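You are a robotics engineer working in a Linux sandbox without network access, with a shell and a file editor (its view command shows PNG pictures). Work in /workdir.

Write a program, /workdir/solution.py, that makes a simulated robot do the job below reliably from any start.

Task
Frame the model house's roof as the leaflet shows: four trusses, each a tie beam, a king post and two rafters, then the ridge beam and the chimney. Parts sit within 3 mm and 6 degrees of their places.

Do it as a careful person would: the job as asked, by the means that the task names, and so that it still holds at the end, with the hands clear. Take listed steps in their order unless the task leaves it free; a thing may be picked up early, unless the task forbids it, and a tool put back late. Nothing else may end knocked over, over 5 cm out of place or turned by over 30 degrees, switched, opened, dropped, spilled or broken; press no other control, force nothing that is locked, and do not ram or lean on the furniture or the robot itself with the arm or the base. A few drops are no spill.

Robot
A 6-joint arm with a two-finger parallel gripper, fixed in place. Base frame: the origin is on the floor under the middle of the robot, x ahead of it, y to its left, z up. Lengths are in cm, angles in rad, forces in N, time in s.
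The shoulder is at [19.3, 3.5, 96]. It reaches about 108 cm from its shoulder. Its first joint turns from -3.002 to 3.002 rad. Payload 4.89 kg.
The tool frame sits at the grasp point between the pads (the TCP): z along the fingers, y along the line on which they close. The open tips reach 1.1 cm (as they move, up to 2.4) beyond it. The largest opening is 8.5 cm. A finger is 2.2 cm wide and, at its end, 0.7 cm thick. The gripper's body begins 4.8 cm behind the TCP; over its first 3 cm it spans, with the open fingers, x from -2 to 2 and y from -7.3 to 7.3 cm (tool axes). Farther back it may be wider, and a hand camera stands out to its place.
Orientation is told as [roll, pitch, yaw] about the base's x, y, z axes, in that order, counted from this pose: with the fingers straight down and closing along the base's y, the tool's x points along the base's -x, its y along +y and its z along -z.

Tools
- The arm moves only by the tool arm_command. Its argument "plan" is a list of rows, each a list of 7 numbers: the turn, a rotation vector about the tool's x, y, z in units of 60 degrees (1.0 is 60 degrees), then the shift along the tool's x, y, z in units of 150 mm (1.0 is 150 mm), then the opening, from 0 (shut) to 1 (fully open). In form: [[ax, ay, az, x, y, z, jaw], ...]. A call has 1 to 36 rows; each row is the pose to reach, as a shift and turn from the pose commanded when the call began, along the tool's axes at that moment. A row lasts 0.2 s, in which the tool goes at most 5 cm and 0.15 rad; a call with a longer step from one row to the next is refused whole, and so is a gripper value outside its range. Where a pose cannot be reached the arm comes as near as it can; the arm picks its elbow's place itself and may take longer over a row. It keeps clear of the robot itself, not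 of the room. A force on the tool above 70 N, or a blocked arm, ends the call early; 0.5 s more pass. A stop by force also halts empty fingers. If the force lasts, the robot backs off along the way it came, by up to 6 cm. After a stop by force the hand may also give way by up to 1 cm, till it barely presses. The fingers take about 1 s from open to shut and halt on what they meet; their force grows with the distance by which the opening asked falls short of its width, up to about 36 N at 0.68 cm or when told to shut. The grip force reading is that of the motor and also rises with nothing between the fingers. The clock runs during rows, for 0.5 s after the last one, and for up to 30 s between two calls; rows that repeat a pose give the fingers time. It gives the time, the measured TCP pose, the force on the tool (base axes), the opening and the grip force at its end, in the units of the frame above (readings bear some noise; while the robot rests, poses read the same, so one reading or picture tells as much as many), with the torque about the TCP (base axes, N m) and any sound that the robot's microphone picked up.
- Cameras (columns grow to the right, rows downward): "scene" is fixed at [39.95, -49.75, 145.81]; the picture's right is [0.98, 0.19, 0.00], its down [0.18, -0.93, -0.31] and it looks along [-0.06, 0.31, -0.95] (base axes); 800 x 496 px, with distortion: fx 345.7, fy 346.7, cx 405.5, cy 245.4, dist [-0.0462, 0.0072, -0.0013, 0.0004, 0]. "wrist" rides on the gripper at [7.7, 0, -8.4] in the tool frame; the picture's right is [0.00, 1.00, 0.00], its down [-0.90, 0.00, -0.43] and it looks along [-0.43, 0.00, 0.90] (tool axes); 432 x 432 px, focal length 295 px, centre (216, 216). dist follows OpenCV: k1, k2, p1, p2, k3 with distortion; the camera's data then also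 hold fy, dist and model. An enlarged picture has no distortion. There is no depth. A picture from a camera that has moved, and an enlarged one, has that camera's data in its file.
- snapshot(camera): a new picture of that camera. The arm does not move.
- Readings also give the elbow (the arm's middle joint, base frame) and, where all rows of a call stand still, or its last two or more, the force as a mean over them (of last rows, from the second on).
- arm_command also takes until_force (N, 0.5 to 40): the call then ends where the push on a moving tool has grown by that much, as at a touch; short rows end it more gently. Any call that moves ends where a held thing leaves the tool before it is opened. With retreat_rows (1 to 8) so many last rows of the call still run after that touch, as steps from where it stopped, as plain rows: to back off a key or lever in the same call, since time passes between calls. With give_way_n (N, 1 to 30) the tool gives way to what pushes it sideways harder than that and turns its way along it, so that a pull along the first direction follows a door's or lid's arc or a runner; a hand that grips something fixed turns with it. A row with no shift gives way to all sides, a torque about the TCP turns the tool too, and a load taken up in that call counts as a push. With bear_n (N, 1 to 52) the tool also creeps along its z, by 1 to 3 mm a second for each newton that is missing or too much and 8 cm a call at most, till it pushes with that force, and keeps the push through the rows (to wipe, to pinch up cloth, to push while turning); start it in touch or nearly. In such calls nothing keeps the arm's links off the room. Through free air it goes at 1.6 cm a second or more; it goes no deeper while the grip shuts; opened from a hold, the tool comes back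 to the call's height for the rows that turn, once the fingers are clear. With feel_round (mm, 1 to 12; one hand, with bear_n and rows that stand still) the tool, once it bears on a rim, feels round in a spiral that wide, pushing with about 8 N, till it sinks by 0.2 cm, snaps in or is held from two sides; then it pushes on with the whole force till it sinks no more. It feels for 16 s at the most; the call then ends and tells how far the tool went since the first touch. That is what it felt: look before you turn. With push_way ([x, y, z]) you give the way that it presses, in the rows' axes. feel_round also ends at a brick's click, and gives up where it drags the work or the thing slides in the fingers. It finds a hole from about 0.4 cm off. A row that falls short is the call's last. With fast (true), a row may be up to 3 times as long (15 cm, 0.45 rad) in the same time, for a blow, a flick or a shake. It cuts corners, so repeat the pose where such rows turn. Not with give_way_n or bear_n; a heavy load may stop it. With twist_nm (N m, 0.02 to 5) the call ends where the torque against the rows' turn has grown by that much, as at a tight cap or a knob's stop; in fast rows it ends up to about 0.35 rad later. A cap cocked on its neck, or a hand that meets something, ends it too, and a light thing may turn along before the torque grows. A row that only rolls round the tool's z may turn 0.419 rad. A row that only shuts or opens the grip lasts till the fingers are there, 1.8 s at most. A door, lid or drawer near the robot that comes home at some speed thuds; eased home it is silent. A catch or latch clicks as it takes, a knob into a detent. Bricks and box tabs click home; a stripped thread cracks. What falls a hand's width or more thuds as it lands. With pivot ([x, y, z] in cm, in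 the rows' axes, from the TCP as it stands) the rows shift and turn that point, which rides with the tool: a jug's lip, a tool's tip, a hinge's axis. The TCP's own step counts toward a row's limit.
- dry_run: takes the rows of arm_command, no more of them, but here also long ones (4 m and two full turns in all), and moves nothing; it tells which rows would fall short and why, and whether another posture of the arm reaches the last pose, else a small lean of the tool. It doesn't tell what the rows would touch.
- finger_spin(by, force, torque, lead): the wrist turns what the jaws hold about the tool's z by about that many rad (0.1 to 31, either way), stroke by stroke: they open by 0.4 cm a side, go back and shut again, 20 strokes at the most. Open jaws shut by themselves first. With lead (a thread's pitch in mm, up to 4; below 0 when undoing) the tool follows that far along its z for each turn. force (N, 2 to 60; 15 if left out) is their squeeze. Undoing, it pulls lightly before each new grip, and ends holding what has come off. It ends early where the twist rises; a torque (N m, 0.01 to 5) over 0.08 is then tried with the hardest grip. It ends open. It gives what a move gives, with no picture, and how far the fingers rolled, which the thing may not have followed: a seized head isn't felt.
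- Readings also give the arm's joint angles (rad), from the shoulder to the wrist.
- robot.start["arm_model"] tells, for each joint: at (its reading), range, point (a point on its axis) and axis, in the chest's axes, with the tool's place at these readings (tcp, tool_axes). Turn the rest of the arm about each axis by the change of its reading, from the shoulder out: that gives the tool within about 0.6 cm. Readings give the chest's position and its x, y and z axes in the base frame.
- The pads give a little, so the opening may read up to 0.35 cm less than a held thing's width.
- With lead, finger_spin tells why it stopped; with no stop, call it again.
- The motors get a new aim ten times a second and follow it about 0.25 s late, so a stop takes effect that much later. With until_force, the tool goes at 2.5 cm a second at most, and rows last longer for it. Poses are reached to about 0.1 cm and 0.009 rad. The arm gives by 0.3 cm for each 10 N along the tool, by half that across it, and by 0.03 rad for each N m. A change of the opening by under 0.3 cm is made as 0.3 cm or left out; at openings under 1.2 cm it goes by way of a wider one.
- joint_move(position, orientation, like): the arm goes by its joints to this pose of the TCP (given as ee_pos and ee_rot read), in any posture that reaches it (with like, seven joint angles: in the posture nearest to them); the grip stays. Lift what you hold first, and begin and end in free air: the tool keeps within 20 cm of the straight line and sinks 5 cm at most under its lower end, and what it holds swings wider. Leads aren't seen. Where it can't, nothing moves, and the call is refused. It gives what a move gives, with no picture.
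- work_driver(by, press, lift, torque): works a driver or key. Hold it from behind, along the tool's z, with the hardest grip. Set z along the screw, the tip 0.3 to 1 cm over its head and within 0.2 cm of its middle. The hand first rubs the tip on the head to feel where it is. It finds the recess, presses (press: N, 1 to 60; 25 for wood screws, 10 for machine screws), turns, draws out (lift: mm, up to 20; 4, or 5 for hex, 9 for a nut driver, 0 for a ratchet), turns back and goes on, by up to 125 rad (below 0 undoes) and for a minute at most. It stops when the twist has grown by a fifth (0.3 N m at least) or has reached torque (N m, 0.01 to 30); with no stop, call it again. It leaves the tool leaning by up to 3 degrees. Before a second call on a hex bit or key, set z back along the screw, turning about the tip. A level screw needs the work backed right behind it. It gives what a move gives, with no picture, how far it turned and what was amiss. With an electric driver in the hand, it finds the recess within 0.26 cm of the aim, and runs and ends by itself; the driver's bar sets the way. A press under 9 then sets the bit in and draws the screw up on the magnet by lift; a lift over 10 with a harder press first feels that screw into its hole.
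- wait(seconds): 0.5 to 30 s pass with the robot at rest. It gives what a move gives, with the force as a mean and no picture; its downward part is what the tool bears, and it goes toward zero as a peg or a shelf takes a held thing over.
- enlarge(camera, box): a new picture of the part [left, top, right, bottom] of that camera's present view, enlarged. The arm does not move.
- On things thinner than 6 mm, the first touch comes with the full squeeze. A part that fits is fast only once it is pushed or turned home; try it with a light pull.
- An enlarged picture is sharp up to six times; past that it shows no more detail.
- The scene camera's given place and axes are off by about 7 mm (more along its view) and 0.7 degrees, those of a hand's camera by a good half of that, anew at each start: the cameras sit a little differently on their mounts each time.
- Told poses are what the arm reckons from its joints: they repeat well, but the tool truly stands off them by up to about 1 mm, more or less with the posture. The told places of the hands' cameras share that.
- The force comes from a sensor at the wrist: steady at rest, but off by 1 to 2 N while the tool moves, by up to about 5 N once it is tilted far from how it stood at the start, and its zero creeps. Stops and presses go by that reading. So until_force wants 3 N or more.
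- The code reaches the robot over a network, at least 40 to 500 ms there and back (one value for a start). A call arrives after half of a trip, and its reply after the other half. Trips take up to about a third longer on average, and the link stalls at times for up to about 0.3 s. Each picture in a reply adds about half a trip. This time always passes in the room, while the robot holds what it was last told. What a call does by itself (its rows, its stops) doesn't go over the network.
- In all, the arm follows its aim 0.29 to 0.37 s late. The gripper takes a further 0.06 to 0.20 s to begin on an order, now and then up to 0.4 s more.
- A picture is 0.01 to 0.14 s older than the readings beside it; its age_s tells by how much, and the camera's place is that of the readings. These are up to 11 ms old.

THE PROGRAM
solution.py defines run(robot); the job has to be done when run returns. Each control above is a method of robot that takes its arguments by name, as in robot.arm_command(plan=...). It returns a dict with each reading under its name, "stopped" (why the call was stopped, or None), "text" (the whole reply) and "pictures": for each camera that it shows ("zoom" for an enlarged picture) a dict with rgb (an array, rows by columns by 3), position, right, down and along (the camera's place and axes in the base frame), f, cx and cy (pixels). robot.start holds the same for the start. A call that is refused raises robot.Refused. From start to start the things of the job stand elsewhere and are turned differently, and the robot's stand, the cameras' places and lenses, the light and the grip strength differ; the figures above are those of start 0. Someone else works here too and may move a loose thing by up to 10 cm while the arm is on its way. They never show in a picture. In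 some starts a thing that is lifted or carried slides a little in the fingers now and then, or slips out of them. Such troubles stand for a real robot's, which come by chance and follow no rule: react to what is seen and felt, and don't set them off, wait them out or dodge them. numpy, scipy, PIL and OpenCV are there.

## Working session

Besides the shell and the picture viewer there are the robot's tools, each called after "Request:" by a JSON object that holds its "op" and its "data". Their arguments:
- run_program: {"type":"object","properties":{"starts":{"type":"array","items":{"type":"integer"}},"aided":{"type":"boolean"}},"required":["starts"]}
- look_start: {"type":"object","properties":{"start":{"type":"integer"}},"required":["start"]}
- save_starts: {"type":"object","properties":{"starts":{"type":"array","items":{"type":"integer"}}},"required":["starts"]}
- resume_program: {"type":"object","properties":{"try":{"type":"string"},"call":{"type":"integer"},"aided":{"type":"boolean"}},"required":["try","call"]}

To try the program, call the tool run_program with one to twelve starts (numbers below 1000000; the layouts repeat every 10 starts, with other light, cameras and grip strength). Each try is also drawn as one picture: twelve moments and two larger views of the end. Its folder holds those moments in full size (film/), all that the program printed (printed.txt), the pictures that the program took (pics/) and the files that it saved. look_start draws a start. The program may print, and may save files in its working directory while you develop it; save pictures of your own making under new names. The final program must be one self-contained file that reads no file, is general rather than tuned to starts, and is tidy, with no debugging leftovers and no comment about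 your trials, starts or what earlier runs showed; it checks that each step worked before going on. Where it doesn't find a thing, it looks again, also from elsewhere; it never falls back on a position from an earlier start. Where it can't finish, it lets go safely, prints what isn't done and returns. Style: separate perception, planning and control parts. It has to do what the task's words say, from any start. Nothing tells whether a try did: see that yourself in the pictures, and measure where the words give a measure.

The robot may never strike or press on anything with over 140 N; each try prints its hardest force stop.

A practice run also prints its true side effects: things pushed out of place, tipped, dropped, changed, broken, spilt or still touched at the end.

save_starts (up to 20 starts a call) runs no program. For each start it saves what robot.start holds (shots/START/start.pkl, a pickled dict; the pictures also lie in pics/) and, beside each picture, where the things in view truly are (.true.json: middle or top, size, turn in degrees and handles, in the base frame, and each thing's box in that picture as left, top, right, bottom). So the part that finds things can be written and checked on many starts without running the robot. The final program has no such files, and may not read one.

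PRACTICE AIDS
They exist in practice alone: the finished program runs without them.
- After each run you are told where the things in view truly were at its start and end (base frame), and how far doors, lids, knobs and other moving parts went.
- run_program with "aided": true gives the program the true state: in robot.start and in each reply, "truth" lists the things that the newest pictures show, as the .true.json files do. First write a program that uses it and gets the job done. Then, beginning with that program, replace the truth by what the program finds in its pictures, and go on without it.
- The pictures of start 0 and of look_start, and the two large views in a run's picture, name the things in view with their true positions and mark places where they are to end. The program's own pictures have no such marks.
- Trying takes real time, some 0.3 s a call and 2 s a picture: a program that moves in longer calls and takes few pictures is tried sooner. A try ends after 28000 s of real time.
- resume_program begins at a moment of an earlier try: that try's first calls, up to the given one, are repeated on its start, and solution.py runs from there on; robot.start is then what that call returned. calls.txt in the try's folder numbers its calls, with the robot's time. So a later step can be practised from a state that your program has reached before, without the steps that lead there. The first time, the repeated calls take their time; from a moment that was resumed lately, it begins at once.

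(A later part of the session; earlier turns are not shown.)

```bash
cd /workdir && cat src/80_job.py
```

```text
# ======================================================================================================
# The job: building
# ======================================================================================================

MOST_STEPS, MOST_SETBACKS, MOST_MISHAPS = 250, 40, 2
GOOD_ENOUGH = {"tie": 6.0, "post": 6.0, "rafter": 14.0, "ridge": 6.0, "chimney": 6.0}
# Attempt by attempt, where to try for a socket and for a place: so far along the pads, and so far across them.
SOCKET_PECKS = [[(0, 0)], [(0, 0), (0, 0.08), (0, -0.08)], [(0.12, 0), (-0.12, 0), (0.25, 0), (-0.25, 0)],
                [(0.2, 0.08), (-0.2, -0.08), (0.2, -0.08), (-0.2, 0.08)], [(0.42, 0), (-0.42, 0), (0.6, 0), (-0.6, 0)]]
PLACE_PECKS = [(0, 0), (0, 0), (0.13, 0), (-0.13, 0), (0, 0.1), (0, -0.1), (0, 0)]
# Where a load's foot stands off to one side of the pads, the aim for a socket leads it by this share of the way.
SOCKET_LEAD = 0.013
FREE_RUNNING = 2.8


class Builder(Surveyor):
    """Takes the parts to their places, one carry at a time."""

    def __init__(self, robot):
        super().__init__(robot)
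        self.latest = self.attempt = self.rechecked = None
        self.checked = 0

    def advance(self, places):
        """Takes the part that is easiest to get one hop nearer to its place."""
        kind = places[0].kind
        queue = self.planner.queue(kind, self.latest)
        if not queue:
            return self.search(kind)
        routes = []
        for goals, by_table in ((places[:1], False), (places[:1], True), (places, True))[:len(places) + 1]:
            for part, toll in queue:
                as_laid_out = part.flat and part.conviction >= LEAST_CONVICTION and kind != "rafter"
                if not part.examined and not as_laid_out and (not self.inspect(part) or part.bearer):
                    return None
                hops, cost = self.planner.route(part, goals, by_table=by_table)
                routes += [(cost + toll, part, hops[0])] if hops else []
                if cost + toll < GOOD_ENOUGH[kind] + 3 * by_table:
                    break
            if any(cost < GOOD_ENOUGH[kind] + 3 + 6 * by_table for cost, _, _ in routes):
                break
        if not routes:
            return self.drag([part for part, _ in queue])
        _, part, hop = min(routes, key=lambda route: route[0])
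        self.take(part, hop)
        return self.put(hop)

    def clear_house(self, stray):
        """Lays a part that fell on the house on the table again, or first what has been built in its way."""
        if not stray.examined:
            return self.inspect(stray)
        for part in self.planner.in_the_way(stray) or [stray]:
            hops, _ = self.planner.route(part, ())
            if hops:
                self.take(part, hops[0])
                return self.put(hops[0])
        return self.drag([stray])

    def drag(self, parts):
        """Draws one of some parts, which no grasp reaches, into the open under the shut fingertips."""
        arm = self.arm
        for part in parts:
            plan = self.planner.drag(part)
            if plan:
                break
        else:
            raise Setback(f"no {parts[0].kind} can be reached")
        (T, travel), arm.opening, self.latest = plan, 0.0, part
        self.go(shift(0, 0, 4) @ T)
        self.planner.failed.append(T)
        arm.feel(shift(0, 0, -0.5) @ T, force=3, step=0.3)
        arm.rub(shift(travel) @ arm.aim, 4.0)
        self.scene.move(part, shift((arm.tool - T)[:3, 3] * (1, 1, 0)) @ part.T)
        arm.rise(5)
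        self.inspect(part)

    def take(self, part, hop):
        """Takes a part from where it rests, and lifts it clear."""
        arm, scene, grasp = self.arm, self.scene, hop.grasp
        self.latest, self.attempt, arm.opening = part, part.T @ grasp.T, hop.to_take
        self.go(self.attempt @ shift(0, 0, -HOVER))
        view = self.look(part.corners)
        if not scene.follow(part, view) or part.merit < CERTAIN and not part.examined:
            self.inspect(part)
            raise Setback(f"a {part.kind} is not where it was")
        scene.review([view])
        T = view.place(part) @ grasp.T
        distance, angle = apart(self.attempt, T)
        if distance > 0.8 or angle > 0.12 or self.planner.space(part).hand_room(T, hop.to_take) < -0.1:
            raise Setback(f"a {part.kind} lies otherwise than thought")
        if not arm.feel(T @ shift(0, 0, 2 - HOVER), T) and apart(arm.tool, T)[0] > 0.5:
            self.back_out(part, "the fingers met something on their way to")
        arm.grip(0)
        if abs(arm.gap - grasp.width) > 0.25:
            arm.grip(hop.to_take)
            self.back_out(part, "the fingers did not close on")
        scene.take_up(part, arm.tool, grasp)
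        arm.held_width = grasp.width
        if not arm.feel(shift(0, 0, LIFT + part.sunk) @ arm.aim, force=15):
            arm.grip(hop.to_take)
            self.back_out(scene.set_down(arm.tool @ part.T, part.sunk), "something holds back")

    def back_out(self, part, trouble):
        self.arm.draw_back(HOVER)
        self.inspect(part)
        raise Setback(f"{trouble} a {part.kind}")

    def sight(self, station):
        """Looks at the load over its station; tells the tool pose that would set it down there."""
        scene, load, support = self.scene, self.scene.load, station.support
        view = self.look(np.vstack([apply(T, load.shape.corners) for T in (self.arm.tool @ load.T, station.T)]))
        if not scene.track_load(view):
            self.arm.rise(station.depth + 2)
            self.put_aside()
            raise Setback(f"the {load.kind} did not sit in the fingers as it should")
        if support is None:
            return station.T @ inv(load.T)
        if scene.track(support, [view]) < TRACKED[support.kind] * (0.5 if support is self.rechecked else 1):
            self.arm.rise(station.depth + 1)
            self.rechecked, self.attempt = support, self.attempt if support is self.rechecked else None
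            self.inspect(support)
            raise Setback(f"the {support.kind} may have moved")
        play = scene.play(station.place) if station.place else np.eye(4)
        return view.place(support) @ play @ station.local @ inv(load.T)

    def aim_for(self, hop):
        """As sight; and makes sure that the hand still has room if the load has slid in it."""
        T, space = self.sight(hop.station), self.planner.space()
        distance, angle = apart(T, hop.station.T @ hop.grasp.T)
        if (distance > 0.3 or angle > 0.05) and min(
                space.hand_room(T, hop.to_leave), space.hand_room(T, self.gap) - 0.15 * bool(hop.station.place)) < 0:
            raise Setback(f"the hand has no room to put the {self.scene.load.kind} down")
        return T

    def misfit(self, T):
        """How far the load's corners are, at most, from where they would be with the tool at T."""
        return np.abs(apply(self.arm.tool, self.scene.load.corners) - apply(T, self.scene.load.corners)).max(0)

    def put(self, hop):
        """Carries the load to its station, lets it down there and lets go.

        A load that fails at a mere stopover is put aside, to be taken afresh.
        """
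        arm, load, station = self.arm, self.scene.load, hop.station
        self.attempt = station.T @ inv(load.T)
        self.go(self.planner.lookout(station, self.gap))
        T = self.aim_for(hop)
        self.go(shift(station.berth + (station.depth + LIFT) * Z) @ T)
        for attempt in range(len(PLACE_PECKS if station.place else SOCKET_PECKS)):
            beside, above = shift(station.berth + (station.depth + 1.3) * Z) @ T, shift(0, 0, station.depth + 0.5) @ T
            near = arm.feel(beside, above, force=5)
            if near and self.let_down(self.sight(station) if station.support else T, station, attempt):
                return self.let_go(hop.to_leave, station)
            arm.rise(max(0.6, T[2, 3] + station.depth + 1.3 - arm.aim[2, 3]))
            T = self.aim_for(hop)
        if not station.place:
            self.put_aside()
        raise Setback(f"the {load.kind} does not go into {'its place' if station.place else 'a socket'}")

    def peck(self, T, depth, aside, force):
        """Tries to get the load started on its pegs or in its hole, somewhat aside from T.

        Tells the tool pose that would then set it down, whether the tool got low enough, and the push and twist on it.
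        """
        arm, across = self.arm, unit(T[:3, 1] * (1, 1, 0))
        T = shift(aside[0] * np.cross(across, Z) + aside[1] * across) @ T
        if arm.aim[2, 3] < T[2, 3] + depth + 0.15:
            arm.feel(shift(0, 0, 0.3) @ arm.aim, shift(0, 0, depth + 0.2) @ T, force=5, step=0.2)
        elif self.misfit(T)[:2].max() > 0.06:
            arm.feel(shift(0, 0, depth + 0.2) @ T, force=5, step=0.2)
        push, twist = arm.press(shift(0, 0, depth - 0.45) @ T, force, 0.14)
        return T, arm.tool[2, 3] - T[2, 3] < depth - 0.25, push, twist

    def thread(self, T, station, attempt):
        """Gets the load started at its station; tells the tool pose that then sets it down, or None."""
        most_twist = 0.2 + 0.05 * attempt
        if not station.place:
            corners = self.scene.load.corners
            foot = corners[np.argsort(apply(T, corners)[:, 2])[:4]].mean(0)
            for aside in SOCKET_PECKS[attempt]:
                spot, low, _, twist = self.peck(T, station.depth, np.add(aside, (0, SOCKET_LEAD * foot[1])), 5)
                if low:
                    return spot if twist < most_twist else None
            return None
        spot, low, push, twist = self.peck(T, station.depth, PLACE_PECKS[attempt], 12)
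        if low and push < FREE_RUNNING and twist < most_twist:
            return spot
        if attempt >= (len(PLACE_PECKS) - 1 if low else 2):
            self.arm.feel_round()
            return T
        return None

    def let_down(self, T, station, attempt):
        """Brings the load down from just above its station; tells whether it went home."""
        T = self.thread(T, station, attempt) if station.support else T
        if T is None:
            return False
        self.arm.press(shift(0, 0, -0.2) @ T, 12 if station.place else 5, 0.25)
        return (self.misfit(self.sight(station)) < (0.25 if station.place else (1.0, 1.0, 0.6))).all()

    def let_go(self, opening, station):
        """Opens the fingers, draws them back and sees how the part stands."""
        arm, scene = self.arm, self.scene
        arm.grip(opening)
        T = arm.tool @ scene.load.T @ station.sag
        if not station.place:
            T[2, 3] = station.settled.T[2, 3]
        part = self.latest = scene.set_down(T, 0.0 if station.place else station.depth)
        arm.draw_back(HOVER)
        seen = scene.follow(part, self.look(part.corners)) and (scene.enter(part) or not station.place)
        if not seen and not (self.inspect(part) and (part.bearer or not station.place)):
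            raise Setback(f"the {part.kind} did not stay as it was put")
        self.rechecked, self.doubts = None, 0

    def put_aside(self):
        """Lays the load on a free stretch of the table, however it sits in the fingers."""
        self.go(self.planner.over_free_table(self.gap))
        self.lay_down()

    def lay_down(self):
        """Lowers the load till it rests on whatever is below, and lets go."""
        arm = self.arm
        arm.feel(shift(0, 0, self.scene.table + fingertip(0) - arm.aim[2, 3]) @ arm.aim)
        arm.grip(min(FULL_GAP, arm.gap + 2))
        self.scene.drop(arm.tool)
        arm.draw_back(HOVER)

    def carry_on(self, places):
        """Finds a new route for a load whose first one has come to nothing, or puts it aside to be looked at anew."""
        load = self.scene.load
        part, held = load.at(self.arm.tool @ load.T), Grasp(inv(load.T), self.arm.held_width)
        wanted = places[0].kind == load.kind and load.mishaps < MOST_MISHAPS and not self.scene.strays()
        load.mishaps += 1
        for by_table in (False, True) if wanted else ():
            hops, _ = self.planner.route(part, places, held, by_table)
            if hops:
                return self.put(hops[0])
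        return self.put_aside()

    def step(self):
        """Does what is most pressing; tells whether there was anything left to do.

        Taking stock leads past the table's edges, so a load is put aside first unless that keeps failing.
        """
        scene, places, self.attempt = self.scene, self.scene.open_places(), None
        if scene.ground is None:
            self.survey()
        elif scene.load and MOST_DOUBTS <= self.doubts <= 2 * MOST_DOUBTS:
            self.put_aside()
        elif self.doubts >= MOST_DOUBTS:
            self.take_stock()
        elif scene.lost:
            self.search(scene.lost[0].kind)
        elif scene.load:
            self.carry_on(places)
        elif scene.strays():
            self.clear_house(scene.strays()[0])
        elif len(scene.built) != self.checked and (not places or places in STEPS):
            self.check_roof()
            self.checked = len(scene.built)
        elif places:
            self.advance(places)
        else:
            return False
        return True

    def build(self):
        setbacks = 0
        for _ in range(MOST_STEPS):
            try:
                if setbacks >= MOST_SETBACKS or not self.step():
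                    return
            except Slip as slip:
                print(f"Trying again: {slip}.")
                self.scene.drop(self.arm.tool)
                self.arm.grip(3.0)
            except (Setback, self.arm.robot.Refused) as trouble:
                print(f"Trying again: {trouble}.")
                self.planner.failed += [self.attempt] * (self.attempt is not None)
                setbacks, self.doubts = setbacks + 1, self.doubts + 1

    def finish(self):
        """Leaves the hand empty and clear, and says what is not done."""
        for release in (self.put_aside, self.lay_down):
            with contextlib.suppress(Setback, self.arm.robot.Refused):
                if self.scene.load:
                    release()
        with contextlib.suppress(Setback, self.arm.robot.Refused):
            self.climb(self.scene.table + SAFE_HEIGHT + 6 - self.arm.aim[2, 3])
        undone = [place.name for step in STEPS for place in step if place not in self.scene.built]
        print(f"Not done: {', '.join(undone)}." if undone else "The roof is framed.")


def run(robot):
    builder = Builder(robot)
    try:
        builder.build()
    finally:
        builder.finish()
```

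```bash
cd /workdir && cat src/30_fit.py && cat dev/lib.py dev/tail.py dev/cfg.txt
```

```text
# ======================================================================================================
# Perception: pictures, and laying a drawing over them
# ======================================================================================================

BRIGHTNESS_AND_HUES = np.array([[1 / 3, 1 / 3, 1 / 3], [1, -1, 0], [0.5, 0.5, -1]], np.float32).T
POSTURE_ERROR, BY_PAINT = 0.05, 0.5
FLAT = np.array([1.0, 1.0, 0.001, 0.0001, 0.0001, 0.3])
FREE = np.array([1.0, 1.0, 0.7, 0.25, 0.25, 0.3])


def camera_pose(picture):
    axes = np.column_stack([picture["right"], picture["down"], picture["along"]])
    return pose(Rotation.from_matrix(axes).as_matrix(), picture["position"])


class Lens:
    """What all pictures of the hand camera share: its seat on the tool and the colour that it gives the table."""

    def __init__(self, picture, tool):
        self.told, self.error = inv(tool) @ camera_pose(picture), np.eye(4)
        self.f, self.size = picture["f"], picture["rgb"].shape[1]
        self.table_colour = None

    @property
    def seat(self):
        return self.told @ self.error

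    def pixels(self, points):
        """Where points, given in the tool frame, show in the whole picture or come nearest to it."""
        seen = apply(inv(self.seat), points)
        return np.clip(seen[:, :2] / np.maximum(seen[:, 2:], 1) * self.f + self.size / 2, 0, self.size)


class View:
    """One picture. offset is how far the hand truly stood off its told place."""

    def __init__(self, picture, lens, gap):
        self.lens, self.told, self.offset = lens, camera_pose(picture), np.zeros(3)
        self.rgb, self.f = picture["rgb"], picture["f"]
        self.centre = np.array([picture["cx"], picture["cy"]]) - 0.5
        self.size = np.array(self.rgb.shape[1::-1])
        self.tool, self.gap = self.told @ inv(lens.told), gap
        self.riders = [Body("hand", self.tool, hand_shape(round(gap, 1)), rides=True)]
        self.tones = cv2.GaussianBlur(self.rgb.astype(np.float32), (0, 0), 0.8) @ BRIGHTNESS_AND_HUES
        self.sketches, self.painted = {}, (None, None)

    @property
    def T(self):
        return self.told @ self.lens.error

    @property
    def paints(self):
        if self.painted[0] is not self.lens.table_colour:
            self.painted = self.lens.table_colour, paint_shares(self.rgb, self.lens.table_colour)
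        return self.painted[1]

    def place(self, body):
        """Where the hand, at this picture's posture, would have to reckon the body to be."""
        return body.T if body.rides else shift(-self.offset) @ body.T

    def project(self, points):
        """Pixels and depths of points."""
        seen = apply(inv(self.T), points)
        return seen[..., :2] / np.maximum(seen[..., 2:], 0.01) * self.f + self.centre, seen[..., 2]

    def rays(self, pixels):
        """Directions through pixels, one unit deep."""
        flat = (pixels - self.centre) / self.f
        return np.concatenate([flat, np.ones_like(flat[..., :1])], -1) @ self.T[:3, :3].T

    def shows(self, points, blockers):
        """Which points lie in the picture with nothing in front of them."""
        pixels, depth = self.project(points)
        shown = (pixels > 4).all(1) & (pixels < self.size - 5).all(1) & (depth > 1)
        eye = self.T[:3, 3]
        for body in blockers if shown.any() else ():
            to_body, which = body.middle - eye, np.flatnonzero(shown)
            passing = np.linalg.norm(np.cross(unit(points[which] - eye), to_body), axis=1)
            if (passing < body.shape.radius).any():
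                shown[which] = ~body.shape.hides(body.T, eye, points[which])
        return shown


class Trace:
    """The edges of one body that one view should show, and where the picture has them."""

    def __init__(self, view, body, others):
        self.view, self.body, shape = view, body, body.shape
        to_eye = apply(inv(body.T), view.T[:3, 3]) - shape.edge_points
        thickness = shape.thickness[shape.edge_hull] * view.f / np.linalg.norm(to_eye, axis=1)
        grazing = np.clip(3 / thickness, 0.06, 0.3) * (shape.edge_kind != PEG)
        one, other = ((unit(to_eye) * normal).sum(1) > grazing for normal in (shape.edge_n1, shape.edge_n2))
        which = np.flatnonzero(np.where(shape.edge_kind == PEG, one != other, one | other))
        blockers = [body] + [b for b in (*view.riders, *others) if b is not body and body.kind != "pads"]
        self.which = which[view.shows(apply(body.T, shape.edge_points[which]), blockers)]
        self.outline = (one != other)[self.which]
        self.telling = self.outline | (shape.edge_kind[self.which] == RIM)

    def search(self, reach):
        """Looks across each edge, reach cm to either side, for the nearest clear step.

        From afar that is where the body's paint ends, from near by it is any step in tone.
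        """
        view, T, shape = self.view, self.view.place(self.body), self.body.shape
        self.points = apply(T, shape.edge_points[self.which])
        self.pixels, depth = view.project(self.points)
        self.scale = view.f / np.maximum(depth, 1)
        along, outward = (view.project(self.points + 0.01 * way[self.which] @ T[:3, :3].T)[0] - self.pixels
                          for way in (shape.edge_along, shape.edge_n1 + shape.edge_n2))
        self.length = np.minimum(1, 100 * np.linalg.norm(along, axis=1) / self.scale)
        along = unit(along)
        self.across = along[:, ::-1] * (1, -1)
        self.across *= np.where((self.across * outward).sum(1) < 0, -1, 1)[:, None]
        self.reach = np.clip(reach * self.scale, 2.0, 60)[:, None]
        span = np.arange(-int(self.reach.max()) - 3, int(self.reach.max()) + 4)
        line = self.pixels[:, None] + span[:, None] * self.across[:, None]

        def profile(layer, zoom=1.0):
            return sum(cv2.remap(layer, (zoom * (line + side * along[:, None])).astype(np.float32), None,
                                 cv2.INTER_LINEAR, borderMode=cv2.BORDER_REPLICATE) for side in (-1.5, 0, 1.5)) / 3

        if reach > BY_PAINT:
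            paint = profile(view.paints[LOOKS[self.body.kind][0]], 0.5)
            painted = (shape.edge_hull == 0) if self.body.kind in TWO_TONED else shape.edge_kind == CORNER
            step = 0.5 * np.maximum(paint[:, :-2] - paint[:, 2:], 0) * (self.outline & painted[self.which])[:, None]
        else:
            tones = profile(view.tones)
            step = np.linalg.norm(tones[:, 2:] - tones[:, :-2], axis=2) / (tones[:, 1:-1, 0] + 30)
        before, here, after, span = step[:, :-2], step[:, 1:-1], step[:, 2:], span[2:-2]
        merit = ((here >= before) & (here > after) & (np.abs(span) <= self.reach)) * np.minimum(here, 0.2)
        best = np.arange(len(merit)), (merit * np.exp(-(span / self.reach) ** 2)).argmax(1)
        before, here, after = before[best], here[best], after[best]
        bend = np.minimum(before - 2 * here + after, -1e-9)
        self.miss = span[best[1]] + np.clip((before - after) / bend / 2, -0.5, 0.5)
        self.clarity = (merit[best] > 0) * here ** 4 / (here ** 4 + 0.07 ** 4)
        return self

    def tally(self):
        """For each kind of edge, how much of it the picture bears out, and how much of it there is."""
        weight = self.search(0.12).length * self.telling
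        good = weight * self.clarity / (1 + (self.miss / (1.5 * self.noise)) ** 4)
        return np.array([np.bincount(self.body.shape.edge_kind[self.which], amount, 3) for amount in (good, weight)])

    @property
    def noise(self):
        return np.hypot(0.55, 0.025 * self.scale)


def traces(bodies, views, others):
    found = [Trace(view, body, others) for view in views for body in bodies if not body.rides or body in view.riders]
    return [trace for trace in found if len(trace.which) >= 5]


def fit(spreads, views, others, reaches, axes=np.eye(3), drift=POSTURE_ERROR, lens_spread=None):
    """Moves bodies till their edges lie on those of the pictures; what they bear goes with them.

    spreads tells for each body how far off it may be: three shifts and three turns, in the given axes.
    The views' offsets are found along with them, and so is the camera's seat if it has a lens_spread.
    """
    bodies, lens = list(spreads), views[0].lens
    standing = [body for body in dict.fromkeys([*bodies, *others]) if not body.rides]
    first_view = 6 * len(bodies)
    first_lens = first_view + 3 * len(views)
    spread = np.concatenate([*spreads.values(), np.full(3 * len(views), drift),
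                             np.zeros(6) if lens_spread is None else lens_spread])
    stiffness = 1 / np.maximum(spread, 1e-6) ** 2
    moved, found = np.zeros(len(spread)), None
    moved[first_view:first_lens] = np.ravel([view.offset for view in views]) * (drift > 0)
    for reach in reaches:
        found = found or traces(bodies, views, standing)
        normal, pull = np.diag(stiffness), -stiffness * moved
        for trace in found:
            view, body = trace.search(reach).view, trace.body
            seen = apply(inv(view.T), trace.points)
            with_depth = -(trace.across * seen[:, :2]).sum(1) / seen[:, 2]
            slope = np.column_stack([trace.across, with_depth]) * trace.scale[:, None]
            world = slope @ view.T[:3, :3].T
            J, slots = [-world * (not body.rides), -slope, -np.cross(seen, slope)], []
            for mover in (body, body.bearer) if body.bearer in spreads else (body,):
                J += [world @ axes, np.cross(trace.points - mover.middle, world) @ axes]
                slots += [6 * bodies.index(mover) + k for k in range(6)]
            J = np.hstack(J)
            slots = np.r_[first_view + 3 * views.index(view) + np.arange(3), first_lens + np.arange(6), slots]
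            tolerance = np.maximum(trace.noise, trace.reach[:, 0] / (1.5 if reach > BY_PAINT else 3))
            weight = trace.clarity * trace.length / (1 + (trace.miss / tolerance) ** 2) / (2 * trace.noise) ** 2
            normal[np.ix_(slots, slots)] += J.T @ (J * weight[:, None])
            pull[slots] += J.T @ (weight * trace.miss)
        change = np.linalg.solve(normal, pull)
        moved += change
        for body, step in zip(bodies, change[:first_view].reshape(-1, 6)):
            motion = shift(body.middle + axes @ step[:3]) @ turn(axes @ step[3:]) @ shift(-body.middle)
            for carried in [body] + [b for b in standing if b.bearer is body]:
                carried.T = motion @ carried.T
        for view, step in zip(views, change[first_view:first_lens].reshape(-1, 3)):
            view.offset = view.offset + step
        if lens_spread is not None:
            lens.error = lens.error @ shift(change[-6:-3]) @ turn(change[-3:])
        if reach > 0.25:
            found = None


def tally(bodies, views, others):
    """For each kind of edge, how much of it the views bear out, and how much of it they should show."""
    return sum((trace.tally() for trace in traces(bodies, views, others)), np.zeros((2, 3)))


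def agreement(body, views, others):
    """The share of a body's outline that the pictures bear out, and the share of it that they could."""
    good, total = tally([body], views, others).sum(1)
    return good / max(total, 1e-9), total / (0.25 * (body.shape.edge_kind != PEG).sum())
import sys,pickle,glob,time
sys.path.insert(0,'/workdir/dev')
from mont import mont
for f in sorted(glob.glob('/workdir/src/*.py')): exec(compile(open(f).read(),f,'exec'))
np.set_printoptions(suppress=True,linewidth=200,precision=3)
def at(x,y,z,yaw,rx=0,ry=0): return shift(x,y,z)@turn(Z,yaw*DEG)@turn(Y,ry*DEG)@turn(X,rx*DEG)
def show(T): return str(np.round(T[:3,3],2))+str(np.round(Rotation.from_matrix(T[:3,:3]).as_euler('xyz',degrees=True),1))
def draw(view,bodies,k=2,others=None):
    im=cv2.resize(view.rgb[:,:,::-1],None,fx=k,fy=k,interpolation=cv2.INTER_CUBIC)
    for t in traces(bodies,[view],others or bodies):
        t.search(.12)
        for p,c,m,n in zip(t.pixels,t.clarity,t.miss,t.noise):
            x,y=np.round((p+.5)*k-.5).astype(int); im[max(y,0):y+2,max(x,0):x+2]=(0,255,0) if c>.5 and abs(m)<1.5*n else (255,0,255)
    return im
def survey(s,run='009'):
    d=pickle.load(open(f'/workdir/runs/{run}_start{s}/log.pkl','rb')); st=d['start']
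    tool=pose(Rotation.from_euler('xyz',st['ee_rot']).as_matrix(),st['ee_pos'])@DOWN
    lens=Lens(st['pictures']['wrist'],tool)
    return st,lens,[View(p,lens,p['gap']) for p in d['log']]
def true_house(st):
    t=[t for t in st['truth'] if t['name']=='model house'][0]
    return at(*t['centre'][:2],74,t['yaw'])@shift(1.75,0,0)
def calib0(lens,V):
    P=[]
    for v in V[:4]:
        p=Body('pads',v.tool,pads_shape(v.gap),True); v.riders.append(p); P.append(p)
    fit({p:np.zeros(6) for p in P},V[:4],[],[1.5,1.2,1,.6,.3,.2,.1,.1],lens_spread=np.r_[[.6]*3,[.0]*3])
    return P
def calib(lens,V,h,P):
    fit({h:np.array([1,1,1,.001,.001,.1])},V,[],[1.4,1,.6],drift=0)
    fit({h:np.array([1,1,1,.001,.001,.1]),**{p:np.zeros(6) for p in P}},V,[],[.45,.45,.35,.3,.2,.15,.1,.1,.1],lens_spread=np.r_[[.3]*3,[.01]*3])
NAMES={'rafter':'rafter','tie beam':'tie','king post':'post','model house':'house'}
def compare(bodies,truth):
    out=[]
    for t in truth:
        k=NAMES.get(t['name']); c=[b for b in bodies if b.kind==k]
        if not c: out.append(f"NO {k}"); continue
        b=min(c,key=lambda b:np.linalg.norm(b.middle-t['centre'])); d=np.linalg.norm(b.middle-t['centre'])
        dy=(np.degrees(np.arctan2(b.T[1,0],b.T[0,0]))-t['yaw']+180)%360-180; tilt=np.degrees(np.arccos(b.T[2,2]))
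        if k!='rafter': dy=(dy+90)%180-90
        bad=d>.35 or 3<abs(dy)<177
        if bad: out.append(f"{k} {t['centre']} d={d:.2f} dy={dy:.0f} tilt {tilt:.0f}/{t['tilt']} m={b.merit:.2f}")
        elif abs(dy)>90: out.append('flip')
    return out
def load_det(s):
    st,lens,V=survey(s); lens.table_colour=table_colour(V[:4]); sc=Scene()
    B,lens.error,O=pickle.load(open(f'/workdir/dev/det{s}.pkl','rb'))
    for v,o in zip(V,O): v.offset=o
    for k,T,f in B: b=Body(k,T); b.flat=f; sc.bodies.append(b)
    sc.house=sc.bodies[0]; sc.table=sc.house.T[2,3]; sc.low,sc.high=sc.house.middle[:2]-(45,70),sc.house.middle[:2]+(50,70)
    return st,lens,V,sc
def load_old(s):
    st,lens,V,sc=load_det(s); kin=Kinematics(st); pl=Planner(kin,lens,sc)
    sc.house.T[2,3]-=.18; sc.table-=.18
    for b in sc.bodies[1:]:
        if b.flat: b.T[2,3]+=sc.table+RACK_PLATE*(b.kind=='post')-apply(b.T,b.shape.corners)[:,2].min()
    sc.ground=ConvexHull(np.vstack([apply(b.T,b.shape.corners)[:,:2] for b in sc.bodies if b.kind!='leaflet']))
    return st,lens,V,sc,kin,pl
def rundir(r): return sorted(glob.glob(f'/workdir/runs/{r}' if '_' in r else f'/workdir/runs/{r}_*'))[0]
def logged(r):
    d=pickle.load(open(rundir(r)+'/log.pkl','rb')); st=d['start']
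    tool=pose(Rotation.from_euler('xyz',st['ee_rot']).as_matrix(),st['ee_pos'])@DOWN
    lens=Lens(st['pictures']['wrist'],tool); lens.error=d['error']; lens.table_colour=d['colour']; d['lens']=lens
    def V(i):
        p=d['log'][i]; v=View(dict(p,rgb=cv2.imdecode(p['jpg'],1)),lens,p['gap']); v.offset=p.get('offset',v.offset)
        R=[Body(k,T,rides=True) for k,T in p.get('riders',[]) if k in SHAPES]; v.riders+=R
        return v,[Body(k,T) for k,T in p['bodies']],R
    return d,V
def ckload(r,n=None):
    fs=sorted(glob.glob(rundir(r)+'/ck*.pkl'),key=lambda f:int(f.split('ck')[-1][:-4]))
    f=[f for f in fs if n is None or int(f.split('ck')[-1][:-4])<=n][-1]
    d=pickle.load(open(f,'rb'))
    class R: start=d['start']
    s=Builder(R); sc=s.scene; names=[p for st in STEPS for p in st]
    for e in d['B']:
        b=Body(e['kind'],e['T'],SPOT if e.get('spot') else None); vars(b).update({k:v for k,v in e.items() if k not in('built','lost','latest')}); (sc.lost if e['lost'] else sc.bodies).append(b)
        if b.kind=='house': sc.house=b
        if e['built'] is not None: sc.built[names[e['built']]]=b; b.bearer=sc.house
    s.lens.error,s.lens.table_colour,sc.table,sc.bounds,sc.ground=d['error'],d['colour'],d['table'],d['bounds'],ConvexHull(d['ground'])
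    s.arm.aim,s.arm.opening,s.arm.reading=d['aim'],d['opening'],d['reading']
    return s
def desc(T): return f"lean {np.degrees(np.arccos(np.clip(-T[2,2],-1,1))):.0f} camz {T[2,0]:.2f}"
def plan_view(sc,path='/workdir/v/a.png',k=9,extra=()):
    P=np.vstack([apply(b.T,b.shape.corners) for b in sc.bodies]); lo,hi=P.min(0)-4,P.max(0)+4
    im=np.full((int((hi[0]-lo[0])*k),int((hi[1]-lo[1])*k),3),255,np.uint8)
    px=lambda p:np.round(np.c_[(hi[1]-p[:,1])*k,(hi[0]-p[:,0])*k]).astype(np.int32)
    for b in list(sc.bodies)+list(extra):
        col={'rafter':(0,0,200),'post':(0,0,0),'tie':(0,160,160),'hand':(255,0,0)}.get(b.kind,(120,120,120))
        for h in b.shape.hulls: cv2.polylines(im,[cv2.convexHull(px(apply(b.T,h)))],True,col,1)
    if path: cv2.imwrite(path,im)
    return im


# ---- development tail
import pickle, os, time, sys, traceback
np.set_printoptions(suppress=True,linewidth=200,precision=3)
CFG=eval(open('/workdir/dev/cfg.txt').read())
def show(T): return str(np.round(T[:3,3],2))+str(np.round(Rotation.from_matrix(T[:3,:3]).as_euler('xyz',degrees=True),1))
def lean(T): return f"lean {np.degrees(np.arccos(np.clip(-T[2,2],-1,1))):.0f} camz {T[2,0]:.2f}"
LOGF=open('log.txt','w'); D=dict(calls=0,pics=[],b=None,ck=0)
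_print=print
def L(*a):
    b=D['b']; _print(f"[{D['calls']} t={b.arm.reading['t'] if b else 0:.0f}]",*a,file=LOGF,flush=True)
def print(*a): L('!!!',*a); _print(f"[{D['calls']}]",str(a[0])[:100])
class Counted:
    def __init__(s,r): s.r=r; s.start=r.start; s.Refused=r.Refused
    def __getattr__(s,n):
        f=getattr(s.r,n)
        def g(**k):
            out=f(**k); D['calls']+=1; return out
        return g
def wrap(cls,name,after=None,before=None):
    f=getattr(cls,name)
    def g(s,*a,**k):
        t0=time.process_time(); pre=before(s,*a,**k) if before else None
        out=f(s,*a,**k)
        if after: after(s,out,pre,time.process_time()-t0,*a,**k)
        return out
    setattr(cls,name,g)
def note():
    if D['pics'] and D['pics'][-1].get('view') is not None:
        p=D['pics'][-1]; v=p['view']; sc=D['b'].scene
        p.update(bodies=[(b.kind,b.T) for b in sc.bodies],riders=[(b.kind,b.T) for b in v.riders[1:]],offset=v.offset)
def _photo(s,pic,pre,dt,*a):
    if D['pics']: D['pics'][-1].pop('view',None)
    D['pics'].append(dict({k:pic[k] for k in ('position','right','down','along','f','cx','cy')},jpg=cv2.imencode('.jpg',pic['rgb'],[1,97,cv2.IMWRITE_JPEG_SAMPLING_FACTOR,cv2.IMWRITE_JPEG_SAMPLING_FACTOR_444])[1],name=f"{D['calls']} {sys._getframe(4).f_code.co_name}",gap=s.gap,tool=s.tool,bodies=[]))
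wrap(Arm,'photograph',_photo)
def _look(s,v,pre,dt,*a): D['pics'][-1]['view']=v; note()
wrap(Surveyor,'look',_look)
def _send(s,ok,pre,dt,poses,**o):
    r=s.reading
    if CFG.get('verbose') or 'bear_n' in o or not ok and o.get('until_force') in (None,GUARD_FORCE,15,20,8) and sys._getframe(4).f_code.co_name!='press': L('   send',len(poses),list(o.values())[:1],ok,'off',(s.tool-poses[-1])[:3,3].round(2),'%.3f'%apart(s.tool,poses[-1])[1],'F',r['wrist_force'],'M',r['wrist_torque'],'gap',r['finger_gap'],(r['stopped'] or '')[:60],[l for l in r['text'].split('\n') if l.split(':')[0] not in r and l.strip()][:3] if not ok and not r['stopped'] else '',r.get('sound',''))
wrap(Arm,'send',_send)
wrap(Arm,'press',lambda s,o,p,dt,T,*a:L('  press',o[0]<FREE_RUNNING,'twist %.2f'%o[1],'dF',(s.reading['wrist_force']-p).round(1),'short',(s.tool-T)[:3,3].round(2)),lambda s,*a:np.array(s.reading['wrist_force']))
wrap(Arm,'grip',lambda s,o,p,dt,op:L('  grip',op,'gap',s.gap,s.reading['grasp_force'],'F',s.reading['wrist_force']))
wrap(Scene,'find_house',lambda s,o,p,dt,*a:L('find_house',o,show(s.house.T) if o else '','%.1fs'%dt))
wrap(Scene,'calibrate',lambda s,o,p,dt,v:L('calibrated',show(s.house.T),show(v[0].lens.error),'%.2f'%s.merit(s.house,v,[]),v[0].lens.table_colour,'%.1fs'%dt))
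wrap(Scene,'detect',lambda s,o,p,dt,k,*a:(note(),dt>.01 and L('detect',k,[(b.middle.round(1).tolist(),round(float(b.merit),2),b.flat) for b in o],'missing',s.missing(k),'%.1fs'%dt)))
for n in ('follow','examine'): wrap(Scene,n,lambda s,o,p,dt,b,v,n=n:(note(),L(' ',n,f"pic {len(D['pics'])-1}",b.kind,o,'%.2f'%b.merit,b.flat,show(b.T),'moved',show(inv(p)@b.T))),lambda s,b,v:b.T)
wrap(Scene,'tell_apart',lambda s,o,p,dt,b,v,*a:(b.conviction<15 or apart(p[0],b.T)[1]>1) and L('  tell_apart %.0f -> %.0f'%(p[1],b.conviction),'load'*b.rides,'FLIPPED'*int(apart(p[0],b.T)[1]>1)),lambda s,b,*a:(b.T,b.conviction))
wrap(Scene,'track_load',lambda s,o,p,dt,v:(note(),D.update(track='',load=f"pic {len(D['pics'])-1} load {s.load.merit:.2f} slid {(shift(0,0,-1.5)@s.load.T@inv(p)@shift(0,0,1.5))[[0,2],3].round(2)} {rotation_vector(s.load.T@inv(p))[1]/DEG:.1f}")),lambda s,v:s.load.T)
def _track(s,o,p,dt,b,v):
    note(); D['track']=f"{b.kind} {o:.2f} {(inv(p)@b.T)[:2,3].round(2)}"
    if len(v)>1: L('ROOF',D['track'],[round(float(s.merit(b,v,s.bodies)),2) for b in s.built.values()])
wrap(Scene,'track',_track,lambda s,b,v:b.T)
def _enter(s,o,p,dt,b):
    c=[(np.linalg.norm(Body(b.kind,s.house.T@T).middle-Body(b.kind,p[0]).middle)+apart(s.house.T@T,p[0])[1],P.name,T) for st in STEPS for P in st if P.kind==b.kind for T in P.poses]
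    if c:
        e,n,T=min(c,key=lambda c:c[0])
        if e<2 and not (o and p[1]): L('ENTER',n,o,show(inv(s.house.T@T)@p[0]))
wrap(Scene,'enter',_enter,lambda s,b:(b.T,b.bearer))
wrap(Planner,'in_the_way',lambda s,o,p,dt,b:L('IN THE WAY of',b.kind,[P.name for P,q in s.scene.built.items() if q in o],'%.1fs'%dt))
wrap(Planner,'drag',lambda s,o,p,dt,b,*a:not a and L('DRAG',b.kind,b.middle.round(1),o and (show(o[0]),lean(o[0]),o[1].round(1)),'%.1fs'%dt))
wrap(Builder,'put_aside',None,lambda s:L('PUT ASIDE'))
wrap(Surveyor,'take_stock',None,lambda s:L('TAKE STOCK'))
wrap(Scene,'lose',None,lambda s,b:L('LOSE',b.kind,b.middle.round(1),'%.2f'%b.merit))
wrap(Scene,'drop',None,lambda s,T:L('DROP',s.load.kind,apply(T,s.load.middle).round(1),'house frame',apply(inv(s.house.T)@T,s.load.middle).round(1)))
wrap(Planner,'route',lambda s,o,p,dt,b,*a,**k:'without' not in k and L(' route',b.kind,b.middle.round(1),'%.1f'%o[1],[(float(h.grasp.width),float(h.to_take),h.station.support and h.station.support.kind,lean(h.station.T@h.grasp.T)) for h in o[0] or []],'%.1fs'%dt))
wrap(Builder,'take',None,lambda s,b,h:L('TAKE',b.kind,show(b.T),'tip',apply(h.grasp.T,(0,0,2.4)).round(1),lean(b.T@h.grasp.T)))
wrap(Builder,'put',None,lambda s,h:L('PUT',h.station.place.name if h.station.place else h.station.support and h.station.support.kind))
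wrap(Builder,'sight',lambda s,o,p,dt,st:L('  sight',D['load'],D['track'],'off',show(inv(s.scene.house.T)@s.arm.tool@s.scene.load.T@inv(inv(s.scene.house.T)@o@s.scene.load.T))[:0],(inv(s.scene.house.T)[:3,:3]@(apply(s.arm.tool,s.scene.load.middle)-apply(o,s.scene.load.middle))).round(2),(inv(s.scene.house.T)[:3,:3]@rotation_vector(s.arm.tool@inv(o))/DEG).round(1)))
def checkpoint(s,*a):
    sc=s.scene; note()
    if sc.load or D['ck']==D['calls']: return
    D['ck']=D['calls']
    keep={b:b.views for b in sc.bodies+sc.lost}; names=[p for st in STEPS for p in st]
    B=[dict({k:v for k,v in vars(b).items() if k not in('shape','views','bearer')},built=next((names.index(p) for p,q in sc.built.items() if q is b),None),lost=b in sc.lost,spot=b.shape is SPOT,latest=b is s.latest) for b in sc.bodies+sc.lost]
    pickle.dump(dict(B=B,start=D['start'],error=s.lens.error,colour=s.lens.table_colour,table=sc.table,bounds=sc.bounds,ground=sc.ground.points,aim=s.arm.aim,doubt=s.arm.doubt,opening=s.arm.opening,reading={k:v for k,v in s.arm.reading.items() if k!='pictures'},calls=D['calls']),open(f"ck{D['calls']}.pkl",'wb'))
    L('--- checkpoint',D['calls'],'built',len(sc.built))
    if len(sc.built)>=CFG.get('upto',99) or s.arm.reading['t']>CFG.get('tmax',1e9): raise SystemExit
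wrap(Builder,'step',None,lambda s:s.scene.ground is not None and checkpoint(s))
def restore(robot,f):
    d=pickle.load(open(f,'rb')); robot.start=d['start']; s=Builder(robot); sc=s.scene; names=[p for st in STEPS for p in st]
    for e in d['B']:
        b=Body(e['kind'],e['T'],SPOT if e.get('spot') else None); vars(b).update({k:v for k,v in e.items() if k not in('built','lost','latest')}); (sc.lost if e['lost'] else sc.bodies).append(b)
        if b.kind=='house': sc.house=b
        if e['built'] is not None: sc.built[names[e['built']]]=b; b.bearer=sc.house
        if e['latest']: s.latest=b
    s.lens.error,s.lens.table_colour,sc.table,sc.bounds,sc.ground=d['error'],d['colour'],d['table'],d['bounds'],ConvexHull(d['ground'])
    s.arm.aim,s.arm.doubt,s.arm.opening,s.arm.reading,D['calls'],D['start']=d['aim'],d['doubt'],d['opening'],d['reading'],d['calls'],d['start']
    return s
wrap(Scene,'take_up',lambda s,*a:setattr(s.load,'tested',0))
_follow=Arm.follow; RNG=np.random.default_rng()
def follow(s,legs,h):
    b=D['b']; load=b.scene.load if b else None
    if load is not None and not load.examined and not getattr(load,'tested',0) and CFG.get('sab'):
        load.tested=1
        if RNG.random()<CFG['sab'].get(load.kind,0) and D.setdefault('sab',{}).get(load.kind,0)<CFG.get('sabmax',2):
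            D['sab'][load.kind]=D['sab'].get(load.kind,0)+1
            rows=[];st=s.aim
            for leg in legs:
                for r in eased([st,*leg]): rows+=r
                st=leg[-1]
            k=min(int(len(rows)*RNG.uniform(*CFG.get('sabat',(0,1)))),len(rows)-1); rows=(rows+rows[-1:]*2)[:k+3]
            if len(rows)>34: s.send(rows[:-20]); rows=rows[-20:]
            back=inv(s.aim); plan=[[*(rotation_vector(back@T)/(60*DEG)).tolist(),*((back@T)[:3,3]/15).tolist(),0.0 if i<len(rows)-3 else (s.gap+2)/8.5] for i,T in enumerate(rows)]
            s.reading=s.robot.arm_command(plan=plan); s.aim=rows[-1]; L('SABOTAGE',k,s.reading.get('sound')); raise Slip('let go on purpose')
    return _follow(s,legs,h)
Arm.follow=follow
def run(robot):
    robot=Counted(robot)
    if CFG.get('resume'):
        fs=[CFG['resume']] if isinstance(CFG['resume'],str) else CFG['resume']; st=robot.start
        f=min(fs,key=lambda f:(lambda r:abs(r['t']-st['t'])/1000+np.abs(np.subtract(r['ee_pos'],st['ee_pos'])).sum())(pickle.load(open(f,'rb'))['reading']))
        b=restore(robot,f); b.checked=len(b.scene.built); CFG['upto']=len(b.scene.built)+CFG.get('more',99)
        if CFG.get('foreign'):
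            b.arm.reading=st; b.arm.lose_aim(); D['b']=b
            if CFG.get('holding'):
                part=min(b.scene.of_kind(CFG['holding']),key=lambda p:np.linalg.norm(p.middle-b.arm.tool[:3,3])); g=b.planner.route(part,b.scene.open_places()[:1])[0][0].grasp
                b.scene.take_up(part,shift(0,0,-LIFT)@b.arm.tool,g); b.arm.opening,b.arm.held_width=0,g.width
        if CFG.get('shove'):
            h=b.scene.house; a=RNG.uniform(0,6.28); M=shift(h.middle+CFG['shove']*np.array([np.cos(a),np.sin(a),0]))@turn(Z,RNG.uniform(-.25,.25))@shift(-h.middle); b.scene.move(h,M@h.T); D['b']=b; print('shoved',show(M))
    else:
        st=robot.start; D['start']=dict(st,pictures={'wrist':dict(st['pictures']['wrist'],rgb=st['pictures']['wrist']['rgb'][:1])}); b=Builder(robot)
    D['b']=b
    global MOST_SETBACKS
    MOST_SETBACKS=CFG.get('setbacks',MOST_SETBACKS)
    try:
        b.build(); b.finish()
        if CFG.get('leaflet'):
            lf=b.scene.of_kind('leaflet')[0]; c=apply(lf.T,(LEAFLET_DEPTH/2,0,14)); n=lf.T[:3,:3]@unit((-28,0,LEAFLET_DEPTH+8))
            for d in (40,46,52):
                C=frame(-Z,-n,c+d*n); T=C@inv(b.lens.seat)@turn(X,0)
                if b.planner.space().room(T,b.gap)>2:
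                    b.go(T)
                    for k,bx in enumerate(([40,90,220,230],[210,90,390,230],[40,200,220,340],[210,200,390,340])):
                        cv2.imwrite(f'leaf{k}.jpg',robot.enlarge(camera='wrist',box=bx)['pictures']['zoom']['rgb'][:,:,::-1])
                    break
    except SystemExit: pass
    except Exception: _print(traceback.format_exc()[-900:]); L(traceback.format_exc())
    finally:
        note()
        for p in D['pics']: p.pop('view',None)
        pickle.dump(dict(log=D['pics'],error=b.lens.error,colour=b.lens.table_colour,start=D['start']),open('log.pkl','wb')); L('END cpu %.0f'%time.process_time()); LOGF.close()
dict()
```

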